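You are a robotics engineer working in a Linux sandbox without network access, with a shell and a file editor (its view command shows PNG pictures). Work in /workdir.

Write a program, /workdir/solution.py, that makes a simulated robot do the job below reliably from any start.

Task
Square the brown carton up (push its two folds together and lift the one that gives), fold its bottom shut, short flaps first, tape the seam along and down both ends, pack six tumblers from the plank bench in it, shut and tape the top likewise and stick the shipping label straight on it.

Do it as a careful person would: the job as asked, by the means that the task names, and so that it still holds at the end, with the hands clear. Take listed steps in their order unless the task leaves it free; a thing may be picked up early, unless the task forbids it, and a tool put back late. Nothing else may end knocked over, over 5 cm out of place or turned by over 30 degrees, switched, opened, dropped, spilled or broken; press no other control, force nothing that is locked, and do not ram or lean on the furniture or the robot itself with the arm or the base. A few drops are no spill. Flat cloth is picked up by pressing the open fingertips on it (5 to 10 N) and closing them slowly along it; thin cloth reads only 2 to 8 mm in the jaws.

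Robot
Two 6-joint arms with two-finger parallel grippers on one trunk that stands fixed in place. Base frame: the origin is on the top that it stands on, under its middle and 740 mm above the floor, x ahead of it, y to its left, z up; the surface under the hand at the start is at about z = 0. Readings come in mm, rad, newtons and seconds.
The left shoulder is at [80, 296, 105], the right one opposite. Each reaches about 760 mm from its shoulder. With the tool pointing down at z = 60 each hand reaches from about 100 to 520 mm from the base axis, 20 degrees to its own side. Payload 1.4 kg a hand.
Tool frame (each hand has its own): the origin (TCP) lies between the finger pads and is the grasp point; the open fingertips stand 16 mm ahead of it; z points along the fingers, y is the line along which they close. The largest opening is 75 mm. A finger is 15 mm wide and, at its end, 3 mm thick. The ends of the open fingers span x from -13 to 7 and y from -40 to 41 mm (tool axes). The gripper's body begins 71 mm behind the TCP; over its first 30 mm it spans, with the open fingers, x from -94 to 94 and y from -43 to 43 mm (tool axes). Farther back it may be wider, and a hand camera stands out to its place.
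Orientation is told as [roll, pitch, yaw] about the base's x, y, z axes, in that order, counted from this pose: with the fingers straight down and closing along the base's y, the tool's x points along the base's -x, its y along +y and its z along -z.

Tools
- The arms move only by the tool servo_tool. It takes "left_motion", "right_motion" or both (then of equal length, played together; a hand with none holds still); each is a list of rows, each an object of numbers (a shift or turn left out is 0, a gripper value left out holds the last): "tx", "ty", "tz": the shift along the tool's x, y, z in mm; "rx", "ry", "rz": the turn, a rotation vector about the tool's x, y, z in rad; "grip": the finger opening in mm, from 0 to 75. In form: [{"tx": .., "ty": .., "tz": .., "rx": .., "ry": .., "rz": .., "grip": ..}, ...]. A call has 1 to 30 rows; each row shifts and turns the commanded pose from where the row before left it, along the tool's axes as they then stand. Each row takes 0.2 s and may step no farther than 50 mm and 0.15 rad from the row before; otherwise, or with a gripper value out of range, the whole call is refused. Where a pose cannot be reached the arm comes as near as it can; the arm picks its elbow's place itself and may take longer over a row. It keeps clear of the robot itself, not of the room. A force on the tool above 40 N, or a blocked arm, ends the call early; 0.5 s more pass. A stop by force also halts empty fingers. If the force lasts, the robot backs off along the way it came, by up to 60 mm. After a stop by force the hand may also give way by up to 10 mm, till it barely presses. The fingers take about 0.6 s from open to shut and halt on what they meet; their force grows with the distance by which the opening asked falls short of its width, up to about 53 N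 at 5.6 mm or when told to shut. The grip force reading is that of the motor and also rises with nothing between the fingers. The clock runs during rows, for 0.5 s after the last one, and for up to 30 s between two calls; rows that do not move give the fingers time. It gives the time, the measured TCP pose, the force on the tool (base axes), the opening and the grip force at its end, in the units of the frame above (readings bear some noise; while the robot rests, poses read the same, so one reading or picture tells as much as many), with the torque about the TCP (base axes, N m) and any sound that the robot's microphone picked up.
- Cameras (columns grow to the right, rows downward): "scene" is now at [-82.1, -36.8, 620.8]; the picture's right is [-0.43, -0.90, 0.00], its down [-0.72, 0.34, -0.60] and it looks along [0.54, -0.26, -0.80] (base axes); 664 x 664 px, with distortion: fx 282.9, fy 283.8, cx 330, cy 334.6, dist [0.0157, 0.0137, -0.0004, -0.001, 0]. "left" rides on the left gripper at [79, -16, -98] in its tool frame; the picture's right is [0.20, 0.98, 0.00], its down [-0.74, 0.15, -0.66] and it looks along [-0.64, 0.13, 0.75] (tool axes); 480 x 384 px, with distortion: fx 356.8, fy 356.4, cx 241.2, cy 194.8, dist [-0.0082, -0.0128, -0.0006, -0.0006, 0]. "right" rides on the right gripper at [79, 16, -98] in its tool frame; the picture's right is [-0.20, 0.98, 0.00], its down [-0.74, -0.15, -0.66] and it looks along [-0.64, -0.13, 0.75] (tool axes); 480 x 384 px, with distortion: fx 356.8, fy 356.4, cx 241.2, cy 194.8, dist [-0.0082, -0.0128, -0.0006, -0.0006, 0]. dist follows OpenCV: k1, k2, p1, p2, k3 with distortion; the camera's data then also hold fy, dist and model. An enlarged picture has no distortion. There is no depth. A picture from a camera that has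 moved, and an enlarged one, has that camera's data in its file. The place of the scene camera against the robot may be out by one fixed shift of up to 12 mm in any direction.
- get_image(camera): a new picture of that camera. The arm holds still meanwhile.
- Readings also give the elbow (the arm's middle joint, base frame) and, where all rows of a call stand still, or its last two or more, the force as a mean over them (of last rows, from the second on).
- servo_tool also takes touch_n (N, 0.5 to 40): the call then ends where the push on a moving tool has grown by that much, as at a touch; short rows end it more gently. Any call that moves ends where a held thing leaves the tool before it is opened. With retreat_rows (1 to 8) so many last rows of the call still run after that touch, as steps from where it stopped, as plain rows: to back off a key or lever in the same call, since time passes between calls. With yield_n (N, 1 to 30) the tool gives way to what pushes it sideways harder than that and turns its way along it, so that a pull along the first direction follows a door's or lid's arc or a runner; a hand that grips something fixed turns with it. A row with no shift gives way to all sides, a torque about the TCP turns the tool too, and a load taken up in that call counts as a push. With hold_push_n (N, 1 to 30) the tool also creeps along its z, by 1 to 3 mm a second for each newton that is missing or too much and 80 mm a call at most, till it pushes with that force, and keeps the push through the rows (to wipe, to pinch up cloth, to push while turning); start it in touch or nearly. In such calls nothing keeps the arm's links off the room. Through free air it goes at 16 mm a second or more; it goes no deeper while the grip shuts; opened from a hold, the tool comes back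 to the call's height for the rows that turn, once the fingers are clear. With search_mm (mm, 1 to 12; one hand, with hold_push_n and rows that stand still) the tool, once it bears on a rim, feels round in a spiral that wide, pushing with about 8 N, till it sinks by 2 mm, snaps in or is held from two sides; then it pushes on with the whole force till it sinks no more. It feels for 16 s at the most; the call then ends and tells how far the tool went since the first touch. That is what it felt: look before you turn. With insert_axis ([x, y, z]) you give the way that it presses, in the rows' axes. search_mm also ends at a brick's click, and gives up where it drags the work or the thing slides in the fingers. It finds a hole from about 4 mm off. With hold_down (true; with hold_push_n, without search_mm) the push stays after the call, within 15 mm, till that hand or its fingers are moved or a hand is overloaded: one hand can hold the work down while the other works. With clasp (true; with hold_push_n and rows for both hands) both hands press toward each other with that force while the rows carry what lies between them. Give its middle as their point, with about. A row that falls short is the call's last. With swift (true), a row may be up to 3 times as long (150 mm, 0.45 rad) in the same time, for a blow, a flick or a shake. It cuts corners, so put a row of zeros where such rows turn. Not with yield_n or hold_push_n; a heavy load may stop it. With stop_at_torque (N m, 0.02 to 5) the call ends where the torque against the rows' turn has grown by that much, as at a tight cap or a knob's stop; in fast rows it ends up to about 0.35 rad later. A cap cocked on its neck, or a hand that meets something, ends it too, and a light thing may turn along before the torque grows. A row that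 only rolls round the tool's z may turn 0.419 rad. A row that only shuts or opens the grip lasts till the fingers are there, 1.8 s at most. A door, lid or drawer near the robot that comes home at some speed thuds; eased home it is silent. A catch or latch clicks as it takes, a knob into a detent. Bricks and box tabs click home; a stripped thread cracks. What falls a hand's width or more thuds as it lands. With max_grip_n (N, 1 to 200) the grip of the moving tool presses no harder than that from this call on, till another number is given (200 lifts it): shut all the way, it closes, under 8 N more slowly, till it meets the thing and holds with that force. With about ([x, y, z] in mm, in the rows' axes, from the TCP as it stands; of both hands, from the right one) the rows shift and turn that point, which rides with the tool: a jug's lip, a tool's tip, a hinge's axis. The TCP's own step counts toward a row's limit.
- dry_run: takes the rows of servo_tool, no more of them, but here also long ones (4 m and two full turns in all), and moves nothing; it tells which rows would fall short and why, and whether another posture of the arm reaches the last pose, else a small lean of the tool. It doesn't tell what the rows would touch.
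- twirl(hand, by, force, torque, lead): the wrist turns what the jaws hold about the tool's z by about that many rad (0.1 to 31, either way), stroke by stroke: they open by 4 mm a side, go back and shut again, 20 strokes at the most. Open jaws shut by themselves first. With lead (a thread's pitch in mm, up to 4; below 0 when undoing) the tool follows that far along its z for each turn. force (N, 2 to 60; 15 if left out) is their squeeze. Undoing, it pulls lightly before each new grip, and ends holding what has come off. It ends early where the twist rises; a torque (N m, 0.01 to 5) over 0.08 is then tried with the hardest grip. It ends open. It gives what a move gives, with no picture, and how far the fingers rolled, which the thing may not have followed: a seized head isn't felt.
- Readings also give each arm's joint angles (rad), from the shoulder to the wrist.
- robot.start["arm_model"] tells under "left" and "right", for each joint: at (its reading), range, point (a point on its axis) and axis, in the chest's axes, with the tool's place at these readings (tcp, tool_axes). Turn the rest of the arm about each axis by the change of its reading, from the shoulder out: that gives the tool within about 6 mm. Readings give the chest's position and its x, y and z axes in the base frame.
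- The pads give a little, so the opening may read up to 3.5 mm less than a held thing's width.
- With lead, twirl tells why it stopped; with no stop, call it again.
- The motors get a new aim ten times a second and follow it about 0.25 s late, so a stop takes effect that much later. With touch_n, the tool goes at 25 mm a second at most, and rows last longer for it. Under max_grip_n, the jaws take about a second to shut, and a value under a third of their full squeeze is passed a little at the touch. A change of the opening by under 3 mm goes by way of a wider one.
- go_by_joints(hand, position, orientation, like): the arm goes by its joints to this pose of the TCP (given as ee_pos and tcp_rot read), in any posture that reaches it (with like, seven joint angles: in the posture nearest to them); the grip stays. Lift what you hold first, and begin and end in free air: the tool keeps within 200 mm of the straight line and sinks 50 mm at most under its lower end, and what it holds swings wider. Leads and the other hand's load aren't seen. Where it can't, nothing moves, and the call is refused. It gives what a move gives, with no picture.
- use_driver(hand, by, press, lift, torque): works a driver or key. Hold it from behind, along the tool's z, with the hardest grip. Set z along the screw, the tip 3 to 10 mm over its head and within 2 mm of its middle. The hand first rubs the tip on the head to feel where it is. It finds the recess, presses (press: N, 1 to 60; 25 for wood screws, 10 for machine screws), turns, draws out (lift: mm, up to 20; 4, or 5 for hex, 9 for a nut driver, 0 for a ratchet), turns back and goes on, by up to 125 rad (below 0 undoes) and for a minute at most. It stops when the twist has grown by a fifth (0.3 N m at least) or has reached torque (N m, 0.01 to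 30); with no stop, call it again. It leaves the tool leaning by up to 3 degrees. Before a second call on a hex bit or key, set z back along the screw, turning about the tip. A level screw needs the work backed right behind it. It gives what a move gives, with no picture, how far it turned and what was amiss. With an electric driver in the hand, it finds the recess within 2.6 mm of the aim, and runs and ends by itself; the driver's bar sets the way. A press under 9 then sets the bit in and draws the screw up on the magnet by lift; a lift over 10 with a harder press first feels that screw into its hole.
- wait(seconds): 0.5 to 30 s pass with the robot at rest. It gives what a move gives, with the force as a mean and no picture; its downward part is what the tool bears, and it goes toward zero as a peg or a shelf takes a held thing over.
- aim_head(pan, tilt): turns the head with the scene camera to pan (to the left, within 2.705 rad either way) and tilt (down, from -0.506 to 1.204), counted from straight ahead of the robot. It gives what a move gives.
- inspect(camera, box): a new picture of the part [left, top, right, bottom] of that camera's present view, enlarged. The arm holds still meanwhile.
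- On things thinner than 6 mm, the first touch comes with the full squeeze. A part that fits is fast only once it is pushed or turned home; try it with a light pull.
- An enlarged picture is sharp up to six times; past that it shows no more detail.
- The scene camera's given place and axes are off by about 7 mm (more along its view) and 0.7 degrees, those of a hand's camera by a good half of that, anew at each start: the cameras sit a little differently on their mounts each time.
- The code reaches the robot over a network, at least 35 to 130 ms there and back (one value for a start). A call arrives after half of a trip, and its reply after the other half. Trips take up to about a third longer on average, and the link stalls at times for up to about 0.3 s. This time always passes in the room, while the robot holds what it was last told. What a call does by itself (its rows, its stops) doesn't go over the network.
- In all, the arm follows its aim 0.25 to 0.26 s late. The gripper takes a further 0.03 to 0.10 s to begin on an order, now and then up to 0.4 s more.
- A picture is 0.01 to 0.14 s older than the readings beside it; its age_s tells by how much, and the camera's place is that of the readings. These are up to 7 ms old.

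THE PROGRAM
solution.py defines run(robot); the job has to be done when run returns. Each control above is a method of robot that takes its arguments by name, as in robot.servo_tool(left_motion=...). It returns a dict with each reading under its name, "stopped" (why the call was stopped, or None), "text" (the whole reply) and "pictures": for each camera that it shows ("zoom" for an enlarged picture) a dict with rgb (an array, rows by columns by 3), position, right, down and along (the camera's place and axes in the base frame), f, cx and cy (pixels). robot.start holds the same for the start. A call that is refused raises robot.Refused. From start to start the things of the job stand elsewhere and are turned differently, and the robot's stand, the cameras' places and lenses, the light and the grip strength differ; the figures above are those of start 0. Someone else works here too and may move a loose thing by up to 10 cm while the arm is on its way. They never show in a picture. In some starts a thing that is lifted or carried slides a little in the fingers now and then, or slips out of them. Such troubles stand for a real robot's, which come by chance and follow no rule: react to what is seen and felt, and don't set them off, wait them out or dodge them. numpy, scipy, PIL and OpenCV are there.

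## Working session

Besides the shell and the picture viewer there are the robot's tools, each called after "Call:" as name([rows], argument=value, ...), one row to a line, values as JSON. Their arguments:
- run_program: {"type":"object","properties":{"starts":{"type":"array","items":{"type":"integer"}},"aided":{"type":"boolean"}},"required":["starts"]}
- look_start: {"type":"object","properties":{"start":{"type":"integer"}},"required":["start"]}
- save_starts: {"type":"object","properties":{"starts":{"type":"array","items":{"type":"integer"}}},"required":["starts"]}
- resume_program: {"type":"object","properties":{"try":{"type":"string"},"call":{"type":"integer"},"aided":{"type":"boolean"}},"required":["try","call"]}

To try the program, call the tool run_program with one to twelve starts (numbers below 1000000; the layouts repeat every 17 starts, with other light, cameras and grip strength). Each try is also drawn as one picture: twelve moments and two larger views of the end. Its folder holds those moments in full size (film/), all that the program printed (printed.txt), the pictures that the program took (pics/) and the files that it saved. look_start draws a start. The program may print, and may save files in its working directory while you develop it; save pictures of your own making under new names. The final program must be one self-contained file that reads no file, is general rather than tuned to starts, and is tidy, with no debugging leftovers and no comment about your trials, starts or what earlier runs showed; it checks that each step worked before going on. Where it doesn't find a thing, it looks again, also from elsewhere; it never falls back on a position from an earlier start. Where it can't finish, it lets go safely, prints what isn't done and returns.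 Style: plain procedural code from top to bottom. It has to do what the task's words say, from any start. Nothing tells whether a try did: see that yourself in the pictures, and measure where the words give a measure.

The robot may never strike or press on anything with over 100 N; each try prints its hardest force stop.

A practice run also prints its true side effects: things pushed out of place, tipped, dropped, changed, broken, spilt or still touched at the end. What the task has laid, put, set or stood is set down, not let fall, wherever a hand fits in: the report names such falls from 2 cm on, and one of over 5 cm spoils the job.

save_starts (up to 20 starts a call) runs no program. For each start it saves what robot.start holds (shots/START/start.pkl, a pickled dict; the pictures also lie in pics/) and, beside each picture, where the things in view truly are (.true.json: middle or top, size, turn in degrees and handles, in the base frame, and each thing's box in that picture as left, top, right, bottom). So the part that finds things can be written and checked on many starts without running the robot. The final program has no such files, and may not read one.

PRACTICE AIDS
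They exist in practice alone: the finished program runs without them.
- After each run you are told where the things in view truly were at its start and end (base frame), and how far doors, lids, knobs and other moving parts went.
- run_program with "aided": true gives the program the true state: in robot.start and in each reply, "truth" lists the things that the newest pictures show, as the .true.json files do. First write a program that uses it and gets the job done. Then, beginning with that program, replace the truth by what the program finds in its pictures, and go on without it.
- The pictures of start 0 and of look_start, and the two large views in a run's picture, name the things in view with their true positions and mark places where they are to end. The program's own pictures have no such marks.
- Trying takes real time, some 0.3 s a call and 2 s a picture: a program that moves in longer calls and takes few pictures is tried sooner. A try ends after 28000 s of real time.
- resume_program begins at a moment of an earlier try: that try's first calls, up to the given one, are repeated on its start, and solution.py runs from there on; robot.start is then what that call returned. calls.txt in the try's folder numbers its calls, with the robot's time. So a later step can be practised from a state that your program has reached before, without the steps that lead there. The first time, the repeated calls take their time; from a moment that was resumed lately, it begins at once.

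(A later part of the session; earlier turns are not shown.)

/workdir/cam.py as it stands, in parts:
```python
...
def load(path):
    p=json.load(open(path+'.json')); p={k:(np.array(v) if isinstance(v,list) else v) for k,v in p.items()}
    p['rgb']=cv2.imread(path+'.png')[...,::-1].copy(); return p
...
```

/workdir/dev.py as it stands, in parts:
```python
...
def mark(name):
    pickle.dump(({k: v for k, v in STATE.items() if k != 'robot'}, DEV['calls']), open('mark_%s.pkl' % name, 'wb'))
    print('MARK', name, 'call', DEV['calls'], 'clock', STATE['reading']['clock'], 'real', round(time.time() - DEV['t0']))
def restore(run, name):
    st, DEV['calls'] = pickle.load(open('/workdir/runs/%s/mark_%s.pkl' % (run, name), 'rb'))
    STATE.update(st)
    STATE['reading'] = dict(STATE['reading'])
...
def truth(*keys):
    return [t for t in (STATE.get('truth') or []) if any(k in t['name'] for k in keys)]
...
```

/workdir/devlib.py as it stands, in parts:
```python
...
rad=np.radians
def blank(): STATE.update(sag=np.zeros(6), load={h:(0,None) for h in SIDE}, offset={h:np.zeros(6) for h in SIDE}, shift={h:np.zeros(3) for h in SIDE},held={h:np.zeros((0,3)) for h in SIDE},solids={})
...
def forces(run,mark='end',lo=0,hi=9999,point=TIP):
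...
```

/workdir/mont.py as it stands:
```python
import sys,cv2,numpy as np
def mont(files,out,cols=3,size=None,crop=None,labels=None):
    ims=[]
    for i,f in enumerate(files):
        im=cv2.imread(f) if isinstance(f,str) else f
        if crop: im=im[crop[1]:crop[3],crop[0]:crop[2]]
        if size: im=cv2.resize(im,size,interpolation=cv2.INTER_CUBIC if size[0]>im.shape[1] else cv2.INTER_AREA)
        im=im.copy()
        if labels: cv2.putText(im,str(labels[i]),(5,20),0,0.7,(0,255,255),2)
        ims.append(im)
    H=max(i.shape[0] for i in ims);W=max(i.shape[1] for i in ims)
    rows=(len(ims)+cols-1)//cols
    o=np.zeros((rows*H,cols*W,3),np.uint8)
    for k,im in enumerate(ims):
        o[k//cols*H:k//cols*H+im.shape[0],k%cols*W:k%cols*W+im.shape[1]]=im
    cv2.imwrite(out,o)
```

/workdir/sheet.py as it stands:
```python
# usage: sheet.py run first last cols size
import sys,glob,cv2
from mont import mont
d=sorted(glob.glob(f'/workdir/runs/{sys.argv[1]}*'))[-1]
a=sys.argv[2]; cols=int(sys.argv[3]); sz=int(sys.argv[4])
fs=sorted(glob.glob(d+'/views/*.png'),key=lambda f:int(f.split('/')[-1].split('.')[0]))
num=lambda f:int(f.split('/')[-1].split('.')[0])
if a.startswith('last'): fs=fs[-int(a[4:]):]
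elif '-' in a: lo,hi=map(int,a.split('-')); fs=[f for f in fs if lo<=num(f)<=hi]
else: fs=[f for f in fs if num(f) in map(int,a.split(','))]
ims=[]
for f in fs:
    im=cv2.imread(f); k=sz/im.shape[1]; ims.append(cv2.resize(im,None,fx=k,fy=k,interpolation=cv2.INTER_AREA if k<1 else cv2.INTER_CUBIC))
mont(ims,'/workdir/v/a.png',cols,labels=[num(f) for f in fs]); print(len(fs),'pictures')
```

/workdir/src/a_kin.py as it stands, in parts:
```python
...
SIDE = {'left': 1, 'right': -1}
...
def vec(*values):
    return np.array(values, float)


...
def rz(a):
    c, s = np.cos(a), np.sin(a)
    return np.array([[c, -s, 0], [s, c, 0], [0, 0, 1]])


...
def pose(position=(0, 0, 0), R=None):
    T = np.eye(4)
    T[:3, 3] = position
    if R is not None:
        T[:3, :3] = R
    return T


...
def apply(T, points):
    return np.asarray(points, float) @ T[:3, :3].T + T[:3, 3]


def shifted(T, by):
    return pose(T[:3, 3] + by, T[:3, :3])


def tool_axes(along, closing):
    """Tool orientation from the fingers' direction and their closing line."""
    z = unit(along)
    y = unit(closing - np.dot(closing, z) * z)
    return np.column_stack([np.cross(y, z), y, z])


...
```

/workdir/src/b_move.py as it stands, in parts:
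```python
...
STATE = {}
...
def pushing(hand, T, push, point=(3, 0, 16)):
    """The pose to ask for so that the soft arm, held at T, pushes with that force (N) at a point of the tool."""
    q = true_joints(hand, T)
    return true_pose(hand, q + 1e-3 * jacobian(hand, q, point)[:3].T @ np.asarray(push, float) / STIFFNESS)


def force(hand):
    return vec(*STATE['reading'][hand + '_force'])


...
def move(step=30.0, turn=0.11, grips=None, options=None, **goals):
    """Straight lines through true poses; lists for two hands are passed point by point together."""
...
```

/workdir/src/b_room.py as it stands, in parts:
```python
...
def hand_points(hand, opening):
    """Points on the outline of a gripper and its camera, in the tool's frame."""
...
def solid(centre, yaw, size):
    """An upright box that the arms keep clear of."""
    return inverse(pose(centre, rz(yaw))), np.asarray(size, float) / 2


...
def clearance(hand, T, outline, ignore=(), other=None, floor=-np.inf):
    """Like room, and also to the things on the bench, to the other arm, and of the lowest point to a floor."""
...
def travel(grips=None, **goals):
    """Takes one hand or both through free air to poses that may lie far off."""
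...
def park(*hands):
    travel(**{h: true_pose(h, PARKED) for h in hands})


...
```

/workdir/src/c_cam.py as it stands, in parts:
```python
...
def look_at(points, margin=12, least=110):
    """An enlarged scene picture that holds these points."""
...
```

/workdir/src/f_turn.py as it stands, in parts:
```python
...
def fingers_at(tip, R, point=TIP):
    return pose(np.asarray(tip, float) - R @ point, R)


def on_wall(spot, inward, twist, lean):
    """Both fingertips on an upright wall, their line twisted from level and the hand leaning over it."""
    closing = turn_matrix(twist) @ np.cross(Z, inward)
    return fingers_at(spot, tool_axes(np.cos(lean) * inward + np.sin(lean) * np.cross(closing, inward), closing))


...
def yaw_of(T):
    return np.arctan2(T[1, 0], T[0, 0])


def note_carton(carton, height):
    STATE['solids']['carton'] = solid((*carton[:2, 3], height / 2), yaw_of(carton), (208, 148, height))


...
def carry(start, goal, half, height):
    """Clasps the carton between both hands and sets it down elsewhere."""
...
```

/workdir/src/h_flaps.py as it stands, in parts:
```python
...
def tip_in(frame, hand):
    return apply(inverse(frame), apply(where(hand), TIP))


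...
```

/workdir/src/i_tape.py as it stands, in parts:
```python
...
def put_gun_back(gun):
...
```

View /workdir/v/a.png

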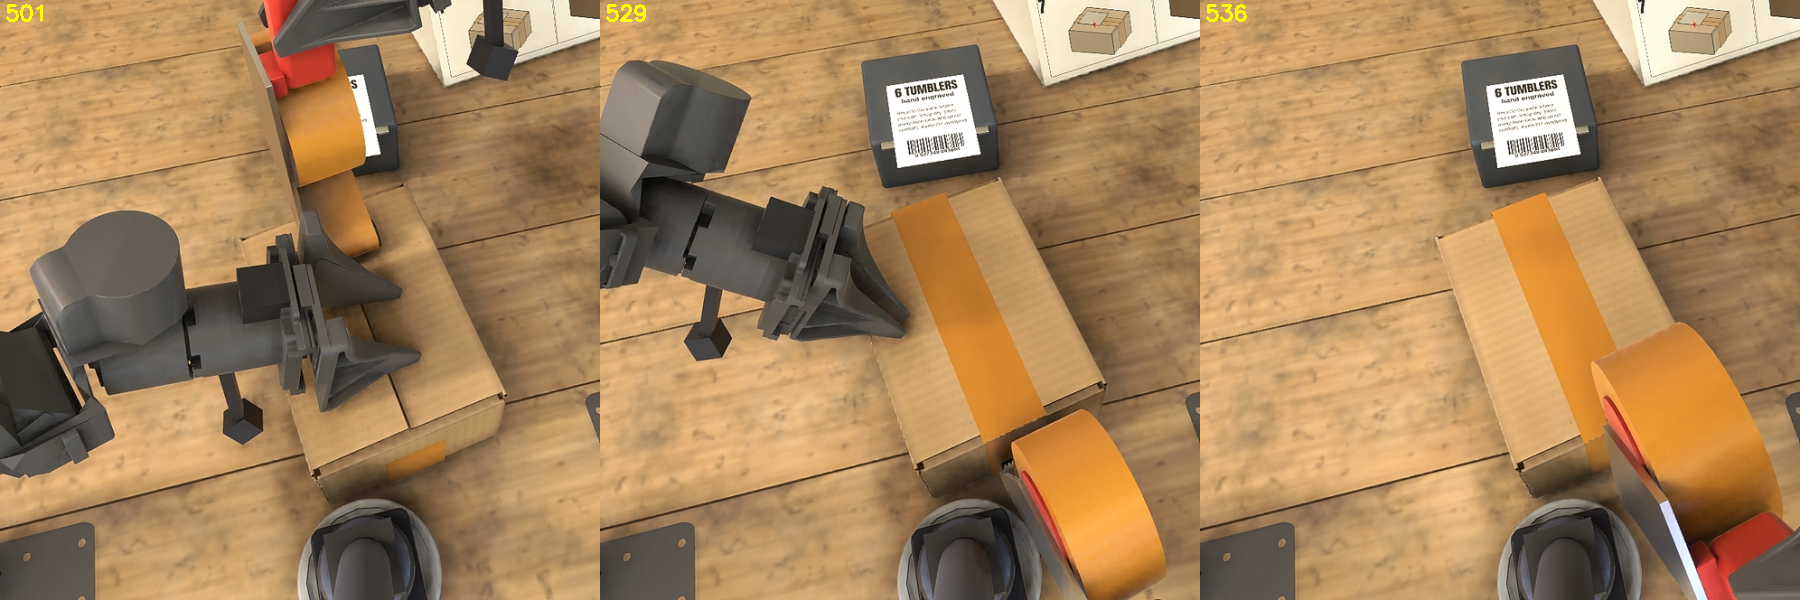

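```bash
cd /workdir
cat > t.py <<'EOF'
from devlib import *
import os
for d in sorted(glob.glob('runs/00[0-9]*')):
    print(d,len(glob.glob(d+'/pics/*.png')),[os.path.basename(f) for f in sorted(glob.glob(d+'/pics/*zoom*.png'))][:14])
EOF
python3 t.py; ls v
```

```text
runs/002_start1 3 []
runs/003_start9 3 []
runs/004_start9 14 ['002_zoom.png', '003_zoom.png', '004_zoom.png', '005_zoom.png', '006_zoom.png', '007_zoom.png', '008_zoom.png', '009_zoom.png', '018_zoom.png']
runs/005_start0 5 []
runs/005_start12 5 []
runs/005_start13 5 []
runs/005_start2 6 ['007_zoom.png']
runs/005_start6 5 []
runs/005_start7 5 []
runs/006_start12 5 ['005_zoom.png']
runs/006_start13 5 ['005_zoom.png']
runs/007_start13 56 ['006_zoom.png', '007_zoom.png', '008_zoom.png', '009_zoom.png', '010_zoom.png', '011_zoom.png']
runs/008_start2 31 ['004_zoom.png', '005_zoom.png', '006_zoom.png', '007_zoom.png', '063_zoom.png', '077_zoom.png']
runs/009_start2 3 ['127_zoom.png']
a.png
b.png
u.pkl
```

```bash
cd /workdir; cat > t.py <<'EOF'
from devlib import *
ims=[cv2.resize(cv2.imread(f'runs/004_start9/pics/{n:03d}_zoom.png'),(530,530)) for n in (2,3,4,5,6,7,8,9,18)]
cv2.imwrite('v/a.png',np.vstack([np.hstack(ims[i:i+3]) for i in (0,3,6)]))
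EOF
python3 t.py
```

```text
(no output)
```

View /workdir/v/a.png

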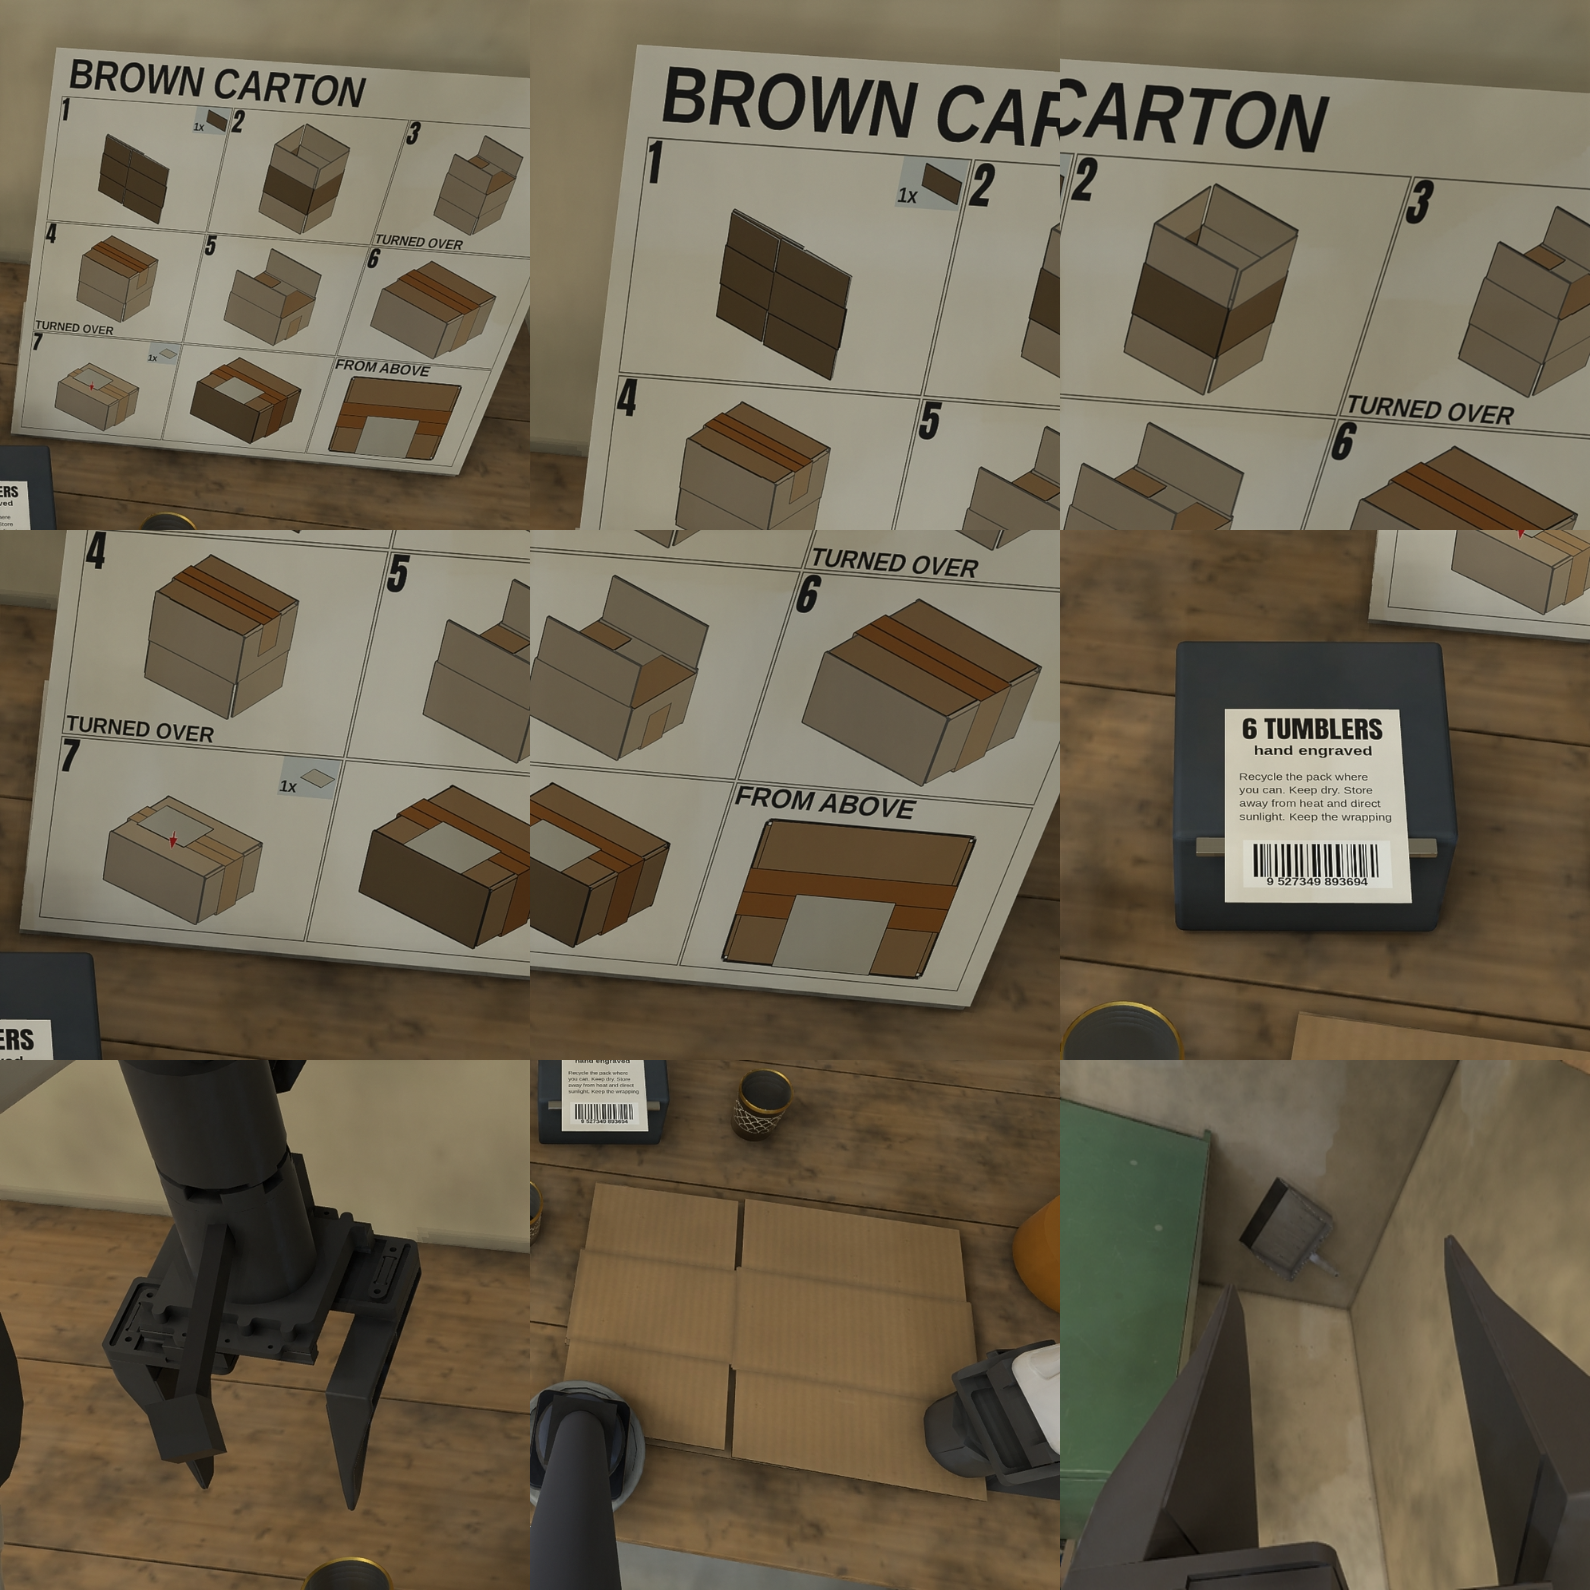

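```bash
cd /workdir; ls shots/2 shots/2/pics; cat >> devlib.py <<'EOF'
import json
def layout(n):
    out={}
    for f in glob.glob(f'/workdir/shots/{n}/pics/*.true.json'):
        d=json.load(open(f)); d=d if isinstance(d,list) else d.get('things',d)
        for t in d:
            p=t.get('centre') or t.get('top') or t.get('middle')
            out[(t['name'],tuple(p))]=t
    return list(out.values())
def named(L,name): return [t for t in L if t['name']==name]
EOF
cat > t.py <<'EOF'
from devlib import *
for n in range(17):
    L=layout(n); f=lambda k:[(tuple(int(v) for v in (t.get('centre') or t.get('top'))[:2]),t.get('yaw')) for t in named(L,k)]
    print(n,'label',f('shipping label'),'feeder',f('label feeder'),'leaf',f('carton leaflet'),'gun',f('red tape gun'),'cart',f('brown carton inside'),'tumb',[p for p,_ in f('tumbler')])
print({t['name']:t.get('size') for n in (2,4) for t in layout(n)})
EOF
python3 t.py
```

```text
shots/2:
pics
start.pkl

shots/2/pics:
000_left.json
000_left.png
000_left.true.json
000_right.json
000_right.png
000_right.true.json
000_scene.json
000_scene.png
000_scene.true.json
0 label [((414, -134), -40.0)] feeder [((436, -109), -40.0)] leaf [] gun [] cart [((215, -459), -48.0)] tumb [(315, -142), (351, -256), (171, -127), (250, -197), (475, -276), (272, -50)]
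1 label [((432, 66), -114.0)] feeder [((462, 52), -114.0)] leaf [((606, -262), -86.0)] gun [((258, -422), 5.0)] cart [((70, -47), -88.0)] tumb [(195, 112), (309, 158), (353, -70), (124, 98), (308, 283), (228, 220)]
2 label [((384, -43), -92.0)] feeder [((417, -45), -92.0)] leaf [((591, -367), -81.0)] gun [((173, -487), 15.0)] cart [((144, -153), -86.0)] tumb [(269, 6), (337, 95), (184, 84), (309, 208), (212, 179), (186, 9)]
3 label [((398, -196), -45.0)] feeder [((421, -173), -45.0)] leaf [] gun [] cart [] tumb [(346, -245), (414, -317), (168, -18), (226, -190), (111, -76), (283, -133)]
4 label [((469, -267), -45.0)] feeder [((492, -243), -45.0)] leaf [] gun [] cart [] tumb [(239, -89), (400, -301), (239, -204), (354, -204), (296, -146), (182, -146)]
5 label [((469, -267), -45.0)] feeder [((492, -243), -45.0)] leaf [] gun [] cart [] tumb [(296, -261), (182, -146), (354, -204), (239, -89), (239, -204), (515, -372)]
6 label [((364, -103), -65.0)] feeder [((394, -89), -65.0)] leaf [] gun [] cart [] tumb [(261, -50), (19, -126), (266, -179), (318, 9), (354, -227), (183, -140)]
7 label [((540, -337), -45.0)] feeder [] leaf [] gun [] cart [((334, -538), -52.0)] tumb [(494, -409), (310, -160), (367, -217), (310, -274), (424, -274), (252, -217)]
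8 label [((469, -267), -45.0)] feeder [((492, -243), -45.0)] leaf [] gun [] cart [] tumb [(239, -89), (296, -146), (239, -204), (182, -146), (354, -204), (296, -261)]
9 label [((312, 22), -81.0)] feeder [((344, 26), -81.0)] leaf [((588, -196), -88.0)] gun [((194, -430), 0.0)] cart [((94, -78), -91.0)] tumb [(189, 83), (343, -130), (199, 161), (369, 267), (278, 168), (208, 301)]
10 label [((297, -167), -84.0)] feeder [((330, -163), -84.0)] leaf [((616, -335), -90.0)] gun [((219, -500), -8.0)] cart [((109, -148), -82.0)] tumb [(333, 63), (193, 18), (302, -44), (275, 144), (163, 197), (152, 91)]
11 label [((469, -267), -45.0)] feeder [((492, -243), -45.0)] leaf [] gun [] cart [] tumb [(239, -89), (296, -146), (182, -146), (296, -261), (239, -204), (354, -204)]
12 label [((552, -396), -18.0)] feeder [] leaf [] gun [] cart [((299, -513), -26.0)] tumb [(398, -177), (376, -321), (297, -277), (450, -280), (309, -126), (236, -200)]
13 label [((469, -267), -45.0)] feeder [((492, -243), -45.0)] leaf [((802, -287), -45.0)] gun [] cart [] tumb [(239, -89), (296, -261), (296, -146), (239, -204), (354, -204), (182, -146)]
14 label [((469, -267), -45.0)] feeder [((492, -243), -45.0)] leaf [] gun [] cart [] tumb [(296, -146), (239, -89), (354, -204), (296, -261), (239, -204), (182, -146)]
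15 label [((469, -267), -45.0)] feeder [((492, -243), -45.0)] leaf [] gun [] cart [] tumb [(296, -261), (182, -146), (354, -204), (239, -89), (239, -204), (296, -146)]
16 label [((469, -267), -45.0)] feeder [((492, -243), -45.0)] leaf [] gun [] cart [] tumb [(296, -261), (296, -146), (239, -89), (182, -146), (239, -204), (354, -204)]
{'tumbler': [49.0, 47.0, 58.0], 'brown carton inside': [188.0, 128.0], 'shipping label': [76.0, 100.0, 0.0], 'brown carton back top flap': None, 'carton leaflet': [420.0, 193.0, 265.0], 'brown carton back wall': None, 'brown carton front top flap': None, 'brown carton left top flap': None, 'label feeder': [120.0, 118.0, 75.0], 'red tape gun': [307.0, 125.0, 58.0], 'brown carton left wall': None, 'brown carton left bottom flap': None, 'brown carton front bottom flap': None, 'brown carton back bottom flap': None}
```

```bash
cd /workdir; cat > t.py <<'EOF'
from devlib import *
blank()
for n in (0,1,2,3,4,6,7,9,10,12):
    t=named(layout(n),'shipping label')[0]; Lb=pose((*t['centre'][:2],75),rz(rad(t['yaw']+90)))
    print(n,t['centre'],t['yaw'])
    for site in (None,(185,-40,10)):
      STATE['solids']={'feeder':solid(apply(Lb,(33,0,-37.5)),yaw_of(Lb),(118,120,75))}
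      if site: note_carton(pose((*site[:2],0),rz(rad(site[2]))),97)
      for h in SIDE:
        out=[]; P=hand_points(h,24); P=P[P[:,2]<-10]
        for az in range(-75,76,25):
            ok=[]
            for lean in (0.2,0.35,0.5,0.7):
              for up in (1,-1):
                a=rad(az); R=tool_axes(vec(np.cos(a)*np.cos(lean),np.sin(a)*np.cos(lean),-np.sin(lean)),up*Z)
                T=Lb@fingers_at((-35,-20*np.sin(a),0),R)
                m=min(clearance(h,U,P) for U in (T,T@pose((0,0,-30)),shifted(T,50*Z)))
                if m>10: ok.append('%d'%(lean*10))
            if ok: out.append('%d:%s'%(az,''.join(sorted(set(ok)))))
        print('   ',site,h,out)
EOF
python3 t.py
```

```text
0 [414.0, -134.0, 75.0] -40.0
    None left ['-75:2357', '-50:235']
    None right ['-50:357', '-25:357', '0:2357', '25:2357']
    (185, -40, 10) left ['-75:7', '-50:5']
    (185, -40, 10) right ['-50:357', '-25:357', '0:2357', '25:2357']
1 [432.0, 66.0, 75.0] -114.0
    None left ['-25:2357', '0:2357', '25:2357']
    None right ['25:2357', '50:2357', '75:2357']
    (185, -40, 10) left ['-25:2357', '0:357', '25:37']
    (185, -40, 10) right ['25:57', '50:7']
2 [384.0, -43.0, 75.0] -92.0
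    None left ['-75:2357', '-50:2357', '-25:2357', '0:2357']
    None right ['-25:357', '0:2357', '25:2357', '50:357', '75:23']
    (185, -40, 10) left []
    (185, -40, 10) right []
3 [398.0, -196.0, 75.0] -45.0
    None left ['-75:2357', '-50:23']
    None right ['-50:57', '-25:357', '0:2357', '25:2357']
    (185, -40, 10) left ['-75:57']
    (185, -40, 10) right ['-50:57', '-25:357', '0:2357', '25:2357']
4 [469.0, -267.0, 75.0] -45.0
    None left ['-75:23']
    None right ['-75:23', '-50:357', '-25:2357', '0:2357', '25:357']
    (185, -40, 10) left ['-75:23']
    (185, -40, 10) right ['-75:23', '-50:357', '-25:2357', '0:2357', '25:357']
6 [364.0, -103.0, 75.0] -65.0
    None left ['-75:2357', '-50:2357', '-25:2357']
    None right ['-25:2357', '0:357', '25:2357']
    (185, -40, 10) left []
    (185, -40, 10) right ['0:57', '25:2357']
7 [540.0, -337.0, 75.0] -45.0
    None left []
    None right ['-75:2357', '-50:2357', '-25:2357', '0:2357']
    (185, -40, 10) left []
    (185, -40, 10) right ['-75:2357', '-50:2357', '-25:2357', '0:2357']
9 [312.0, 22.0, 75.0] -81.0
    None left ['-75:57', '-50:357', '-25:2357', '0:2357']
    None right ['-25:57', '0:57', '25:2357', '50:357', '75:235']
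    (185, -40, 10) left []
    (185, -40, 10) right []
10 [297.0, -167.0, 75.0] -84.0
    None left ['-75:2357', '-50:2357', '-25:27']
    None right ['-25:7', '25:7']
    (185, -40, 10) left ['-25:7']
    (185, -40, 10) right ['25:7']
12 [552.0, -396.0, 75.0] -18.0
    None left []
    None right ['-75:2357', '-50:2357', '-25:2357']
    (185, -40, 10) left []
    (185, -40, 10) right ['-75:2357', '-50:2357', '-25:2357']
```

```bash
cd /workdir; cat > e.py <<'EOF'
def label_truth():
    for t in truth('label'): print('    ',{k:v for k,v in t.items() if k not in ('box',)})
def experiment():
    restore('053_start2','end')
    C=STATE['C']=pose((177,-35,0),rz(rad(10))); note_carton(C,97)
    STATE['solids']['feeder']=solid((405,-45,37),rad(-2),(142,120,75))
    put_gun_back(pose((87,-527,29),rz(rad(15)))); park('right'); mark('gun back')
    F=pose((417,-45,0),rz(rad(-2))); G=pose((490,-45,0),rz(rad(-2)))
    STATE['solids'].pop('feeder')
    carry(F,G,60,38); park('left','right'); look_at([(380,40,0),(560,-130,75),(560,40,75),(380,-130,0)]); label_truth(); mark('moved')
EOF
./b | grep -v '^('
```

```text
MARK gun back call 546 clock 1020.6000000000001 real 3
   tight way right 4 [59, -7]
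   tight way right 18 [-26, 59]
     {'name': 'shipping label', 'centre': [384.0, -43.0, 75.0], 'size': [76.0, 100.0, 0.0], 'yaw': -92.0, 'tilt': 0, 'foot_top_z': [74.0, 76.0]}
MARK moved call 552 clock 1036.1000000000001 real 3
MARK end call 552 clock 1036.1000000000001 real 3
```

Call:
resume_program(try="053_start2", call=536, aided=true)

```text
start 2: the program ran to its end; ended at 1038 s after 16 calls; force stops 0; side effects: none; picture: runs/054_start2/film.png
truly, at the start (base frame, mm): tumbler middle [269.0, 6.0, 29.0], turned -106.0 degrees; brown carton inside top [144.0, -153.0, 74.0], turned -86.0 degrees; tumbler middle [337.0, 95.0, 29.0], turned -98.0 degrees; tumbler middle [184.0, 84.0, 29.0], turned -82.0 degrees; tumbler middle [309.0, 208.0, 29.0], turned -109.0 degrees; tumbler middle [212.0, 179.0, 29.0], turned -66.0 degrees; tumbler middle [186.0, 9.0, 29.0], turned -96.0 degrees; shipping label middle [384.0, -43.0, 75.0], turned -92.0 degrees; brown carton back top flap middle [275.0, -283.0, 11.0], turned to 0.0 degrees (shut 90.0, open 0.0); carton leaflet middle [591.0, -367.0, 133.0], turned -81.0 degrees; brown carton back wall middle [194.0, -289.0, 11.0], turned to 178.0 degrees (shut 90.0, open 0.0); brown carton front top flap middle [264.0, -143.0, 2.0], turned to 0.0 degrees (shut 90.0, open 0.0); brown carton left top flap middle [258.0, -114.0, 8.0], turned to 0.0 degrees (shut 90.0, open 0.0); label feeder middle [417.0, -45.0, 38.0], turned -92.0 degrees; red tape gun middle [173.0, -487.0, 29.0], turned 15.0 degrees; brown carton left wall middle [181.0, -120.0, 8.0], turned to 2.0 degrees (shut 90.0, open 0.0)
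truly, at the end (base frame, mm): brown carton middle [162.0, 37.0, 47.0], turned 9.0 degrees; tumbler middle [403.0, 362.0, 29.0], turned -66.0 degrees; shipping label middle [385.0, -43.0, 75.0], turned -92.0 degrees; brown carton back top flap middle [179.0, -69.0, 95.0], turned to 89.9 degrees (shut 90.0, open 0.0)
truly, parts that move: brown carton back top flap turns from 90 (shut) to 0 (open) degrees: 0 at the start, 0 to 90.3 on the way, 89.9 at the end; brown carton back wall turns from 90 (shut) to 0 (open) degrees: 178 at the start, 90.2 to 178 on the way, 90.3 at the end; brown carton front top flap turns from 90 (shut) to 0 (open) degrees: 0 at the start, 0 to 89.5 on the way, 89.5 at the end; brown carton left top flap turns from 90 (shut) to 0 (open) degrees: 0 at the start, 0 to 90 on the way, 89.7 at the end; brown carton left wall turns from 90 (shut) to 0 (open) degrees: 2 at the start, 2 to 89.8 on the way, 89.7 at the end; brown carton right top flap turns from 90 (shut) to 0 (open) degrees: 87 at the start, 87 to 90 on the way, 89.7 at the end; brown carton back bottom flap turns from 90 (shut) to 0 (open) degrees: 88.8 at the start, 88.7 to 89.1 on the way, 89.1 at the end; brown carton front bottom flap turns from 90 (shut) to 0 (open) degrees: 88.3 at the start, 88.3 to 89.1 on the way, 89.1 at the end
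      short [-2.  2. -2.]      short [-1.  0.  1.]MARK gun back call 546 clock 1022.3 real 185
   tight way right 4 [59, -7]
   tight way right 18 [-26, 59]
     {'name': 'shipping label', 'centre': [385.0, -43.0, 75.0], 'size': [76.0, 100.0, 0.0], 'yaw': -92.0, 'tilt': 0, 'foot_top_z': [74.0, 76.0]}
MARK moved call 552 clock 1037.8 real 202
MARK end call 552 clock 1037.8 real 202
```

```bash
cd /workdir; python3 -c "
from devlib import *
forces('054','end',543,552)"
```

```text
543 l tip [319. 254. 458.] F [-4.1 -3.9  0.8] | r tip [ 118. -520.   11.] F [0.3 0.3 0.3]
544 l tip [319. 254. 458.] F [-4.1 -3.6  0.8] | r tip [ 118. -520.   11.] F [0.3 0.4 0.4]
545 l tip [319. 254. 458.] F [-4.1 -3.9  0.8] | r tip [ 122. -517.   91.] F [-1.3 -0.   2. ]
546 l tip [319. 254. 458.] F [-4.  -3.7  0.8] | r tip [ 284. -262.  466.] F [-1.8  0.2  0.5]
547 l tip [421.  42. 100.] F [-0.7  0.9  2.1] | r tip [ 419. -130.  111.] F [ 0.1  0.9 -1. ]
548 l tip [416.  31.  31.] F [-0.3  0.8  1.7] | r tip [ 421. -117.   43.] F [ 0.5  0.9 -1.4]
549 l tip [486.  29.  28.] F [-0.4  1.9  2.8] | r tip [ 490. -114.   47.] F [ 1.1  1.1 -1.5]
550 l tip [489.  40.  92.] F [-0.9  2.5  3.7] | r tip [ 492. -127.  111.] F [ 0.7  0.7 -0.4]
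551 l tip [319. 257. 457.] F [-3.4 -1.9  1. ] | r tip [ 283. -261.  465.] F [-1.7 -0.6  0.3]
```

```bash
cd /workdir; cat > e.py <<'EOF'
def label_truth():
    for t in truth('label'): print('    ',{k:v for k,v in t.items() if k not in ('box',)})
FB=[(330,60,0),(500,-150,75),(500,60,75),(330,-150,0)]
def experiment():
    restore('054_start2','end')
    F=pose((417,-45,0),rz(rad(-2)))
    at=lambda out,z: F@on_wall(vec(0,60+out,z),-Y,0*Z,0.6)
    travel({'left':45},left=at(25,105)); move(step=20,left=at(12,38))
    for f in (4,8,12,16,20,25):
        move(step=8,left=pushing('left',at(0,38),-f*F[:3,1])); print(f,tip_in(F,'left').round(1),force('left'))
        if tip_in(F,'left')[1]<48: break
    move(step=10,left=[at(14,38),at(25,105)]); park('left'); look_at(FB); label_truth()
EOF
./b | grep -v '^('
```

```text
4 [-2.1 46.3 47.5] [1.3 2.6 5.1]
     {'name': 'shipping label', 'centre': [385.0, -43.0, 75.0], 'size': [76.0, 100.0, 0.0], 'yaw': -92.0, 'tilt': 0, 'foot_top_z': [74.0, 76.0]}
MARK end call 558 clock 1050.5 real 0
```

Call:
resume_program(try="054_start2", call=552, aided=true)

```text
start 2: the program ran to its end; ended at 1056 s after 10 calls; force stops 0; side effects: none; picture: runs/055_start2/film.png
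truly, at the start (base frame, mm): tumbler middle [269.0, 6.0, 29.0], turned -106.0 degrees; brown carton inside top [144.0, -153.0, 74.0], turned -86.0 degrees; tumbler middle [337.0, 95.0, 29.0], turned -98.0 degrees; tumbler middle [184.0, 84.0, 29.0], turned -82.0 degrees; tumbler middle [309.0, 208.0, 29.0], turned -109.0 degrees; tumbler middle [212.0, 179.0, 29.0], turned -66.0 degrees; tumbler middle [186.0, 9.0, 29.0], turned -96.0 degrees; shipping label middle [384.0, -43.0, 75.0], turned -92.0 degrees; brown carton back top flap middle [275.0, -283.0, 11.0], turned to 0.0 degrees (shut 90.0, open 0.0); carton leaflet middle [591.0, -367.0, 133.0], turned -81.0 degrees; brown carton back wall middle [194.0, -289.0, 11.0], turned to 178.0 degrees (shut 90.0, open 0.0); brown carton front top flap middle [264.0, -143.0, 2.0], turned to 0.0 degrees (shut 90.0, open 0.0); brown carton left top flap middle [258.0, -114.0, 8.0], turned to 0.0 degrees (shut 90.0, open 0.0); label feeder middle [417.0, -45.0, 38.0], turned -92.0 degrees; red tape gun middle [173.0, -487.0, 29.0], turned 15.0 degrees; brown carton left wall middle [181.0, -120.0, 8.0], turned to 2.0 degrees (shut 90.0, open 0.0)
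truly, at the end (base frame, mm): brown carton middle [162.0, 37.0, 47.0], turned 9.0 degrees; tumbler middle [403.0, 362.0, 29.0], turned -66.0 degrees; shipping label middle [384.0, -58.0, 75.0], turned -93.0 degrees; brown carton back top flap middle [179.0, -69.0, 95.0], turned to 89.9 degrees (shut 90.0, open 0.0)
truly, parts that move: brown carton back top flap turns from 90 (shut) to 0 (open) degrees: 0 at the start, 0 to 89.9 on the way, 89.9 at the end; brown carton back wall turns from 90 (shut) to 0 (open) degrees: 178 at the start, 90.3 to 178 on the way, 90.3 at the end; brown carton front top flap turns from 90 (shut) to 0 (open) degrees: 0 at the start, 0 to 89.5 on the way, 89.5 at the end; brown carton left top flap turns from 90 (shut) to 0 (open) degrees: 0 at the start, 0 to 89.7 on the way, 89.7 at the end; brown carton left wall turns from 90 (shut) to 0 (open) degrees: 2 at the start, 2 to 89.7 on the way, 89.7 at the end; brown carton right top flap turns from 90 (shut) to 0 (open) degrees: 89.7 at the start, 89.7 to 89.7 on the way, 89.7 at the end; brown carton right wall turns from 90 (shut) to 0 (open) degrees: 89.7 at the start, 89.7 to 89.7 on the way, 89.7 at the end
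4 [-5.5 64.9 31.5] [-3.2  8.3  0.5]
8 [-5.5 63.5 32.2] [-3.7 12.1  1.2]
12 [-5.3 62.1 32.4] [-3.5 15.6  2.6]
16 [-4.8 50.9 34.6] [-7.7 13.8 -1.5]
20 [-4.5 45.7 37.5] [-2.5 13.9 -2.6]
     {'name': 'shipping label', 'centre': [384.0, -58.0, 75.0], 'size': [76.0, 100.0, 0.0], 'yaw': -93.0, 'tilt': 0, 'foot_top_z': [74.0, 76.0]}
MARK end call 562 clock 1055.5 real 69
```

```bash
cd /workdir; cat > e.py <<'EOF'
def label_truth():
    for t in truth('label'): print('    ',{k:v for k,v in t.items() if k not in ('box','size')})
FB=[(330,60,0),(560,-150,75),(560,60,75),(330,-150,0)]
def experiment():
    restore('055_start2','end')
    F=pose((417,-60,0),rz(rad(-3)))
    at=lambda h,x,out,z: F@on_wall(vec(x,SIDE[h]*(60+out),z),-SIDE[h]*Y,0*Z,0.55)
    travel({h:60 for h in SIDE},**{h:at(h,8,25,115) for h in SIDE}); move(step=20,**{h:at(h,8,12,35) for h in SIDE})
    def hold(x,squeeze,ahead):
        move(step=8,**{h:pushing(h,at(h,8+x,0,35),-squeeze*SIDE[h]*F[:3,1]+ahead*F[:3,0]) for h in SIDE})
        print(x,squeeze,ahead,*[tip_in(F,h).round(1) for h in SIDE])
    hold(0,4,0); hold(0,20,0); look_at(FB); hold(0,20,4); hold(0,20,7); hold(20,20,7); hold(40,20,7); look_at(FB); label_truth(); hold(60,20,7); hold(80,20,7); hold(80,20,0); hold(80,3,0)
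    move(step=10,**{h:[at(h,88,14,35),at(h,88,25,115)] for h in SIDE}); park('left','right'); look_at(FB); label_truth()
EOF
./b | grep -v '^('
```

```text
   tight way right 4 [59, -39]
0 4 0 [ 5.1 46.7 44.2] [  5.  -46.9  42.8]
0 20 0 [-14.   -1.7  83.1] [-12.7   0.8  76.5]
0 20 4 [10.7 -1.2 93. ] [ 9.3  0.1 83.6]
0 20 7 [ 29.1  -0.1 102. ] [25.7 -0.7 90.3]
20 20 7 [ 46.1  -2.5 100.6] [43.6  2.4 89.9]
40 20 7 [63.  -5.2 99.3] [61.5  5.8 89.5]
     {'name': 'shipping label', 'centre': [384.0, -58.0, 75.0], 'yaw': -93.0, 'tilt': 0, 'foot_top_z': [74.0, 76.0]}
60 20 7 [79.9 -8.1 98. ] [79.3  9.4 89.1]
80 20 7 [ 96.7 -11.2  96.7] [97.  13.1 88.7]
80 20 0 [ 54.8 -15.2  80.1] [60.4 16.  75.8]
80 3 0 [84.4 47.9 41.5] [ 85.  -47.8  40.7]
   tight way right 20 [-52, 59]
     {'name': 'shipping label', 'centre': [384.0, -58.0, 75.0], 'yaw': -93.0, 'tilt': 0, 'foot_top_z': [74.0, 76.0]}
MARK end call 579 clock 1084.5 real 1
```

Call:
resume_program(try="055_start2", call=562, aided=true)

```text
start 2: the program ran to its end; ended at 1084 s after 17 calls; force stops 0; side effects: none; picture: runs/056_start2/film.png
truly, at the start (base frame, mm): tumbler middle [269.0, 6.0, 29.0], turned -106.0 degrees; brown carton inside top [144.0, -153.0, 74.0], turned -86.0 degrees; tumbler middle [337.0, 95.0, 29.0], turned -98.0 degrees; tumbler middle [184.0, 84.0, 29.0], turned -82.0 degrees; tumbler middle [309.0, 208.0, 29.0], turned -109.0 degrees; tumbler middle [212.0, 179.0, 29.0], turned -66.0 degrees; tumbler middle [186.0, 9.0, 29.0], turned -96.0 degrees; shipping label middle [384.0, -43.0, 75.0], turned -92.0 degrees; brown carton back top flap middle [275.0, -283.0, 11.0], turned to 0.0 degrees (shut 90.0, open 0.0); carton leaflet middle [591.0, -367.0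, 133.0], turned -81.0 degrees; brown carton back wall middle [194.0, -289.0, 11.0], turned to 178.0 degrees (shut 90.0, open 0.0); brown carton front top flap middle [264.0, -143.0, 2.0], turned to 0.0 degrees (shut 90.0, open 0.0); brown carton left top flap middle [258.0, -114.0, 8.0], turned to 0.0 degrees (shut 90.0, open 0.0); label feeder middle [417.0, -45.0, 38.0], turned -92.0 degrees; red tape gun middle [173.0, -487.0, 29.0], turned 15.0 degrees; brown carton left wall middle [181.0, -120.0, 8.0], turned to 2.0 degrees (shut 90.0, open 0.0)
truly, at the end (base frame, mm): brown carton middle [162.0, 37.0, 47.0], turned 9.0 degrees; tumbler middle [403.0, 362.0, 29.0], turned -66.0 degrees; shipping label middle [468.0, -59.0, 75.0], turned -92.0 degrees; brown carton back top flap middle [179.0, -69.0, 95.0], turned to 89.9 degrees (shut 90.0, open 0.0)
truly, parts that move: brown carton back top flap turns from 90 (shut) to 0 (open) degrees: 0 at the start, 0 to 89.9 on the way, 89.9 at the end; brown carton back wall turns from 90 (shut) to 0 (open) degrees: 178 at the start, 90.3 to 178 on the way, 90.3 at the end; brown carton front top flap turns from 90 (shut) to 0 (open) degrees: 0 at the start, 0 to 89.5 on the way, 89.5 at the end; brown carton left top flap turns from 90 (shut) to 0 (open) degrees: 0 at the start, 0 to 89.7 on the way, 89.7 at the end; brown carton left wall turns from 90 (shut) to 0 (open) degrees: 2 at the start, 2 to 89.7 on the way, 89.7 at the end; brown carton right top flap turns from 90 (shut) to 0 (open) degrees: 89.7 at the start, 89.7 to 89.7 on the way, 89.7 at the end; brown carton right wall turns from 90 (shut) to 0 (open) degrees: 89.7 at the start, 89.7 to 89.7 on the way, 89.7 at the end
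   tight way right 4 [59, -39]
0 4 0 [ 2.1 61.6 27.8] [ 13.3 -63.8  39.7]
0 20 0 [ 2.3 55.8 30. ] [ 11.7 -60.1  41.4]
0 20 4 [ 3.5 57.  30. ] [ 13.  -60.6  41.8]
0 20 7 [ 4.4 58.2 29.8] [ 13.9 -60.5  42. ]
20 20 7 [28.4 60.5 30. ] [ 39.4 -56.6  43.1]
40 20 7 [49.5 61.8 29.6] [ 60.  -54.8  43.1]
     {'name': 'shipping label', 'centre': [429.0, -58.0, 75.0], 'yaw': -93.0, 'tilt': 0, 'foot_top_z': [74.0, 76.0]}
     {'name': 'label feeder', 'centre': [462.0, -60.0, 38.0], 'yaw': -93.0, 'tilt': 0, 'foot_top_z': [0.0, 75.0]}
60 20 7 [71.1 62.2 29.7] [ 80.9 -53.3  43.5]
80 20 7 [90.  62.  29.5] [ 99.9 -52.3  43.3]
80 20 0 [89.4 59.5 30.3] [ 98.3 -51.7  43.4]
80 3 0 [89.9 67.4 27.7] [100.  -57.1  41.1]
   tight way right 20 [-52, 59]
     {'name': 'shipping label', 'centre': [468.0, -59.0, 75.0], 'yaw': -92.0, 'tilt': 0, 'foot_top_z': [74.0, 76.0]}
MARK end call 579 clock 1083.8 real 51
```

```bash
cd /workdir; python3 sheet.py 056 last3 3 600
```

```text
3 pictures
```

View /workdir/v/a.png

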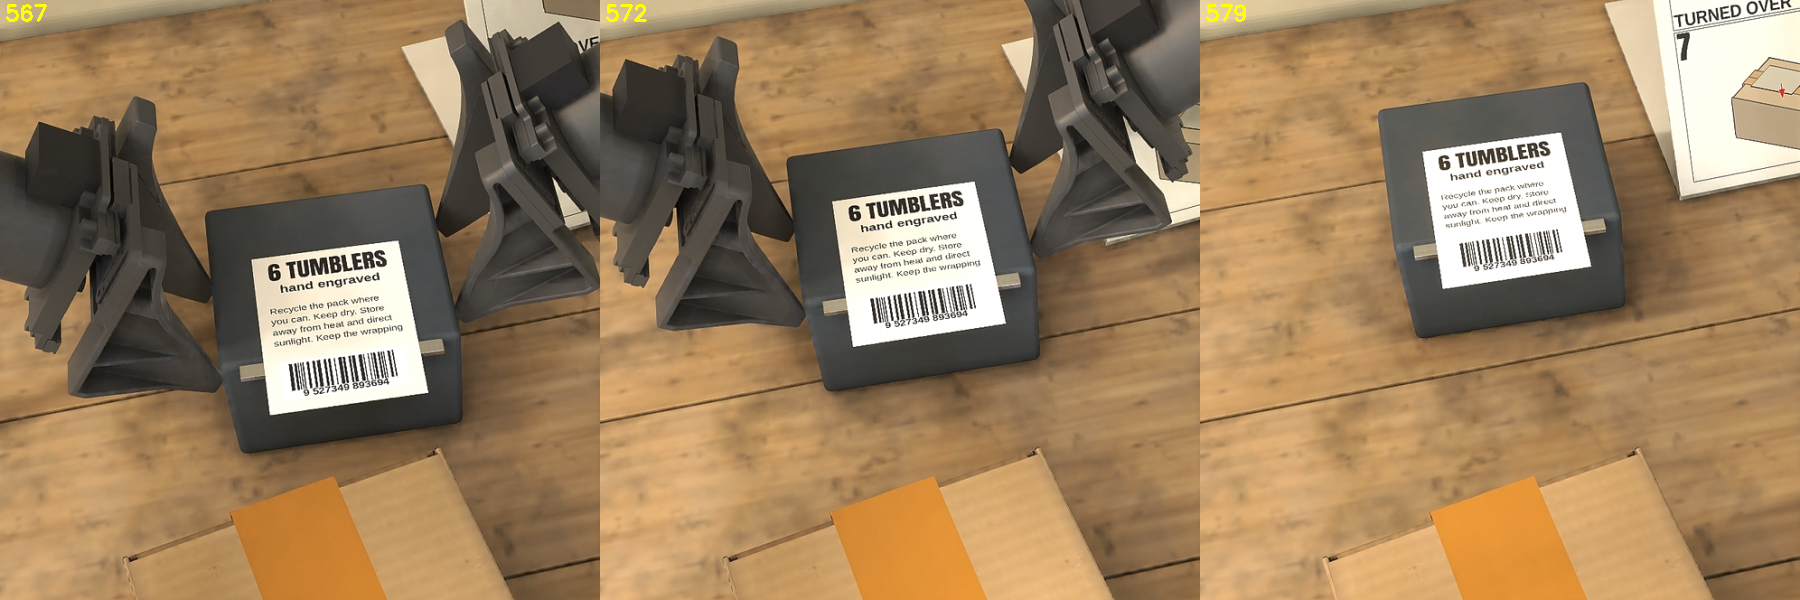

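```bash
cd /workdir
cat > t.py <<'EOF'
from devlib import *
blank()
C=pose((185,-40,0),rz(rad(10))); note_carton(C,97)
for h in SIDE:
  P=hand_points(h,10); P=P[P[:,2]<-10]
  for half in (1,-1):
    for flip in (0,np.pi):
        Lb=C@pose((0,30*half,100),rz(flip)); out=[]
        for az in range(-75,76,25):
            ok=[]
            for lean in (0.35,0.5,0.7,0.9):
              for up in (1,-1):
                a=rad(az); R=tool_axes(vec(np.cos(a)*np.cos(lean),np.sin(a)*np.cos(lean),-np.sin(lean)),up*Z)
                T=Lb@fingers_at((-35,-20*np.sin(a),2),R)
                m=min(clearance(h,U,P) for U in (T,T@pose((0,0,-30)),shifted(T,50*Z)))
                if m>5: ok.append('%d%s'%(lean*10,'+-'[up<0]))
            if ok: out.append('%d:%s'%(az,''.join(ok)))
        print(h,half,round(flip),out)
EOF
python3 t.py
```

```text
left 1 0 ['-75:3-5-7-']
left 1 3 ['50:5-7-9-', '75:5-7-9-']
left -1 0 []
left -1 3 ['50:5-7-9-', '75:5+5-7-9-']
right 1 0 ['50:5+5-7+7-9+', '75:5+5-7+7-9+9-']
right 1 3 ['-75:5+7+9+', '-50:9+']
right -1 0 ['50:5-7+7-9+9-', '75:5+7+7-9+9-']
right -1 3 ['-75:5+7+9+']
```

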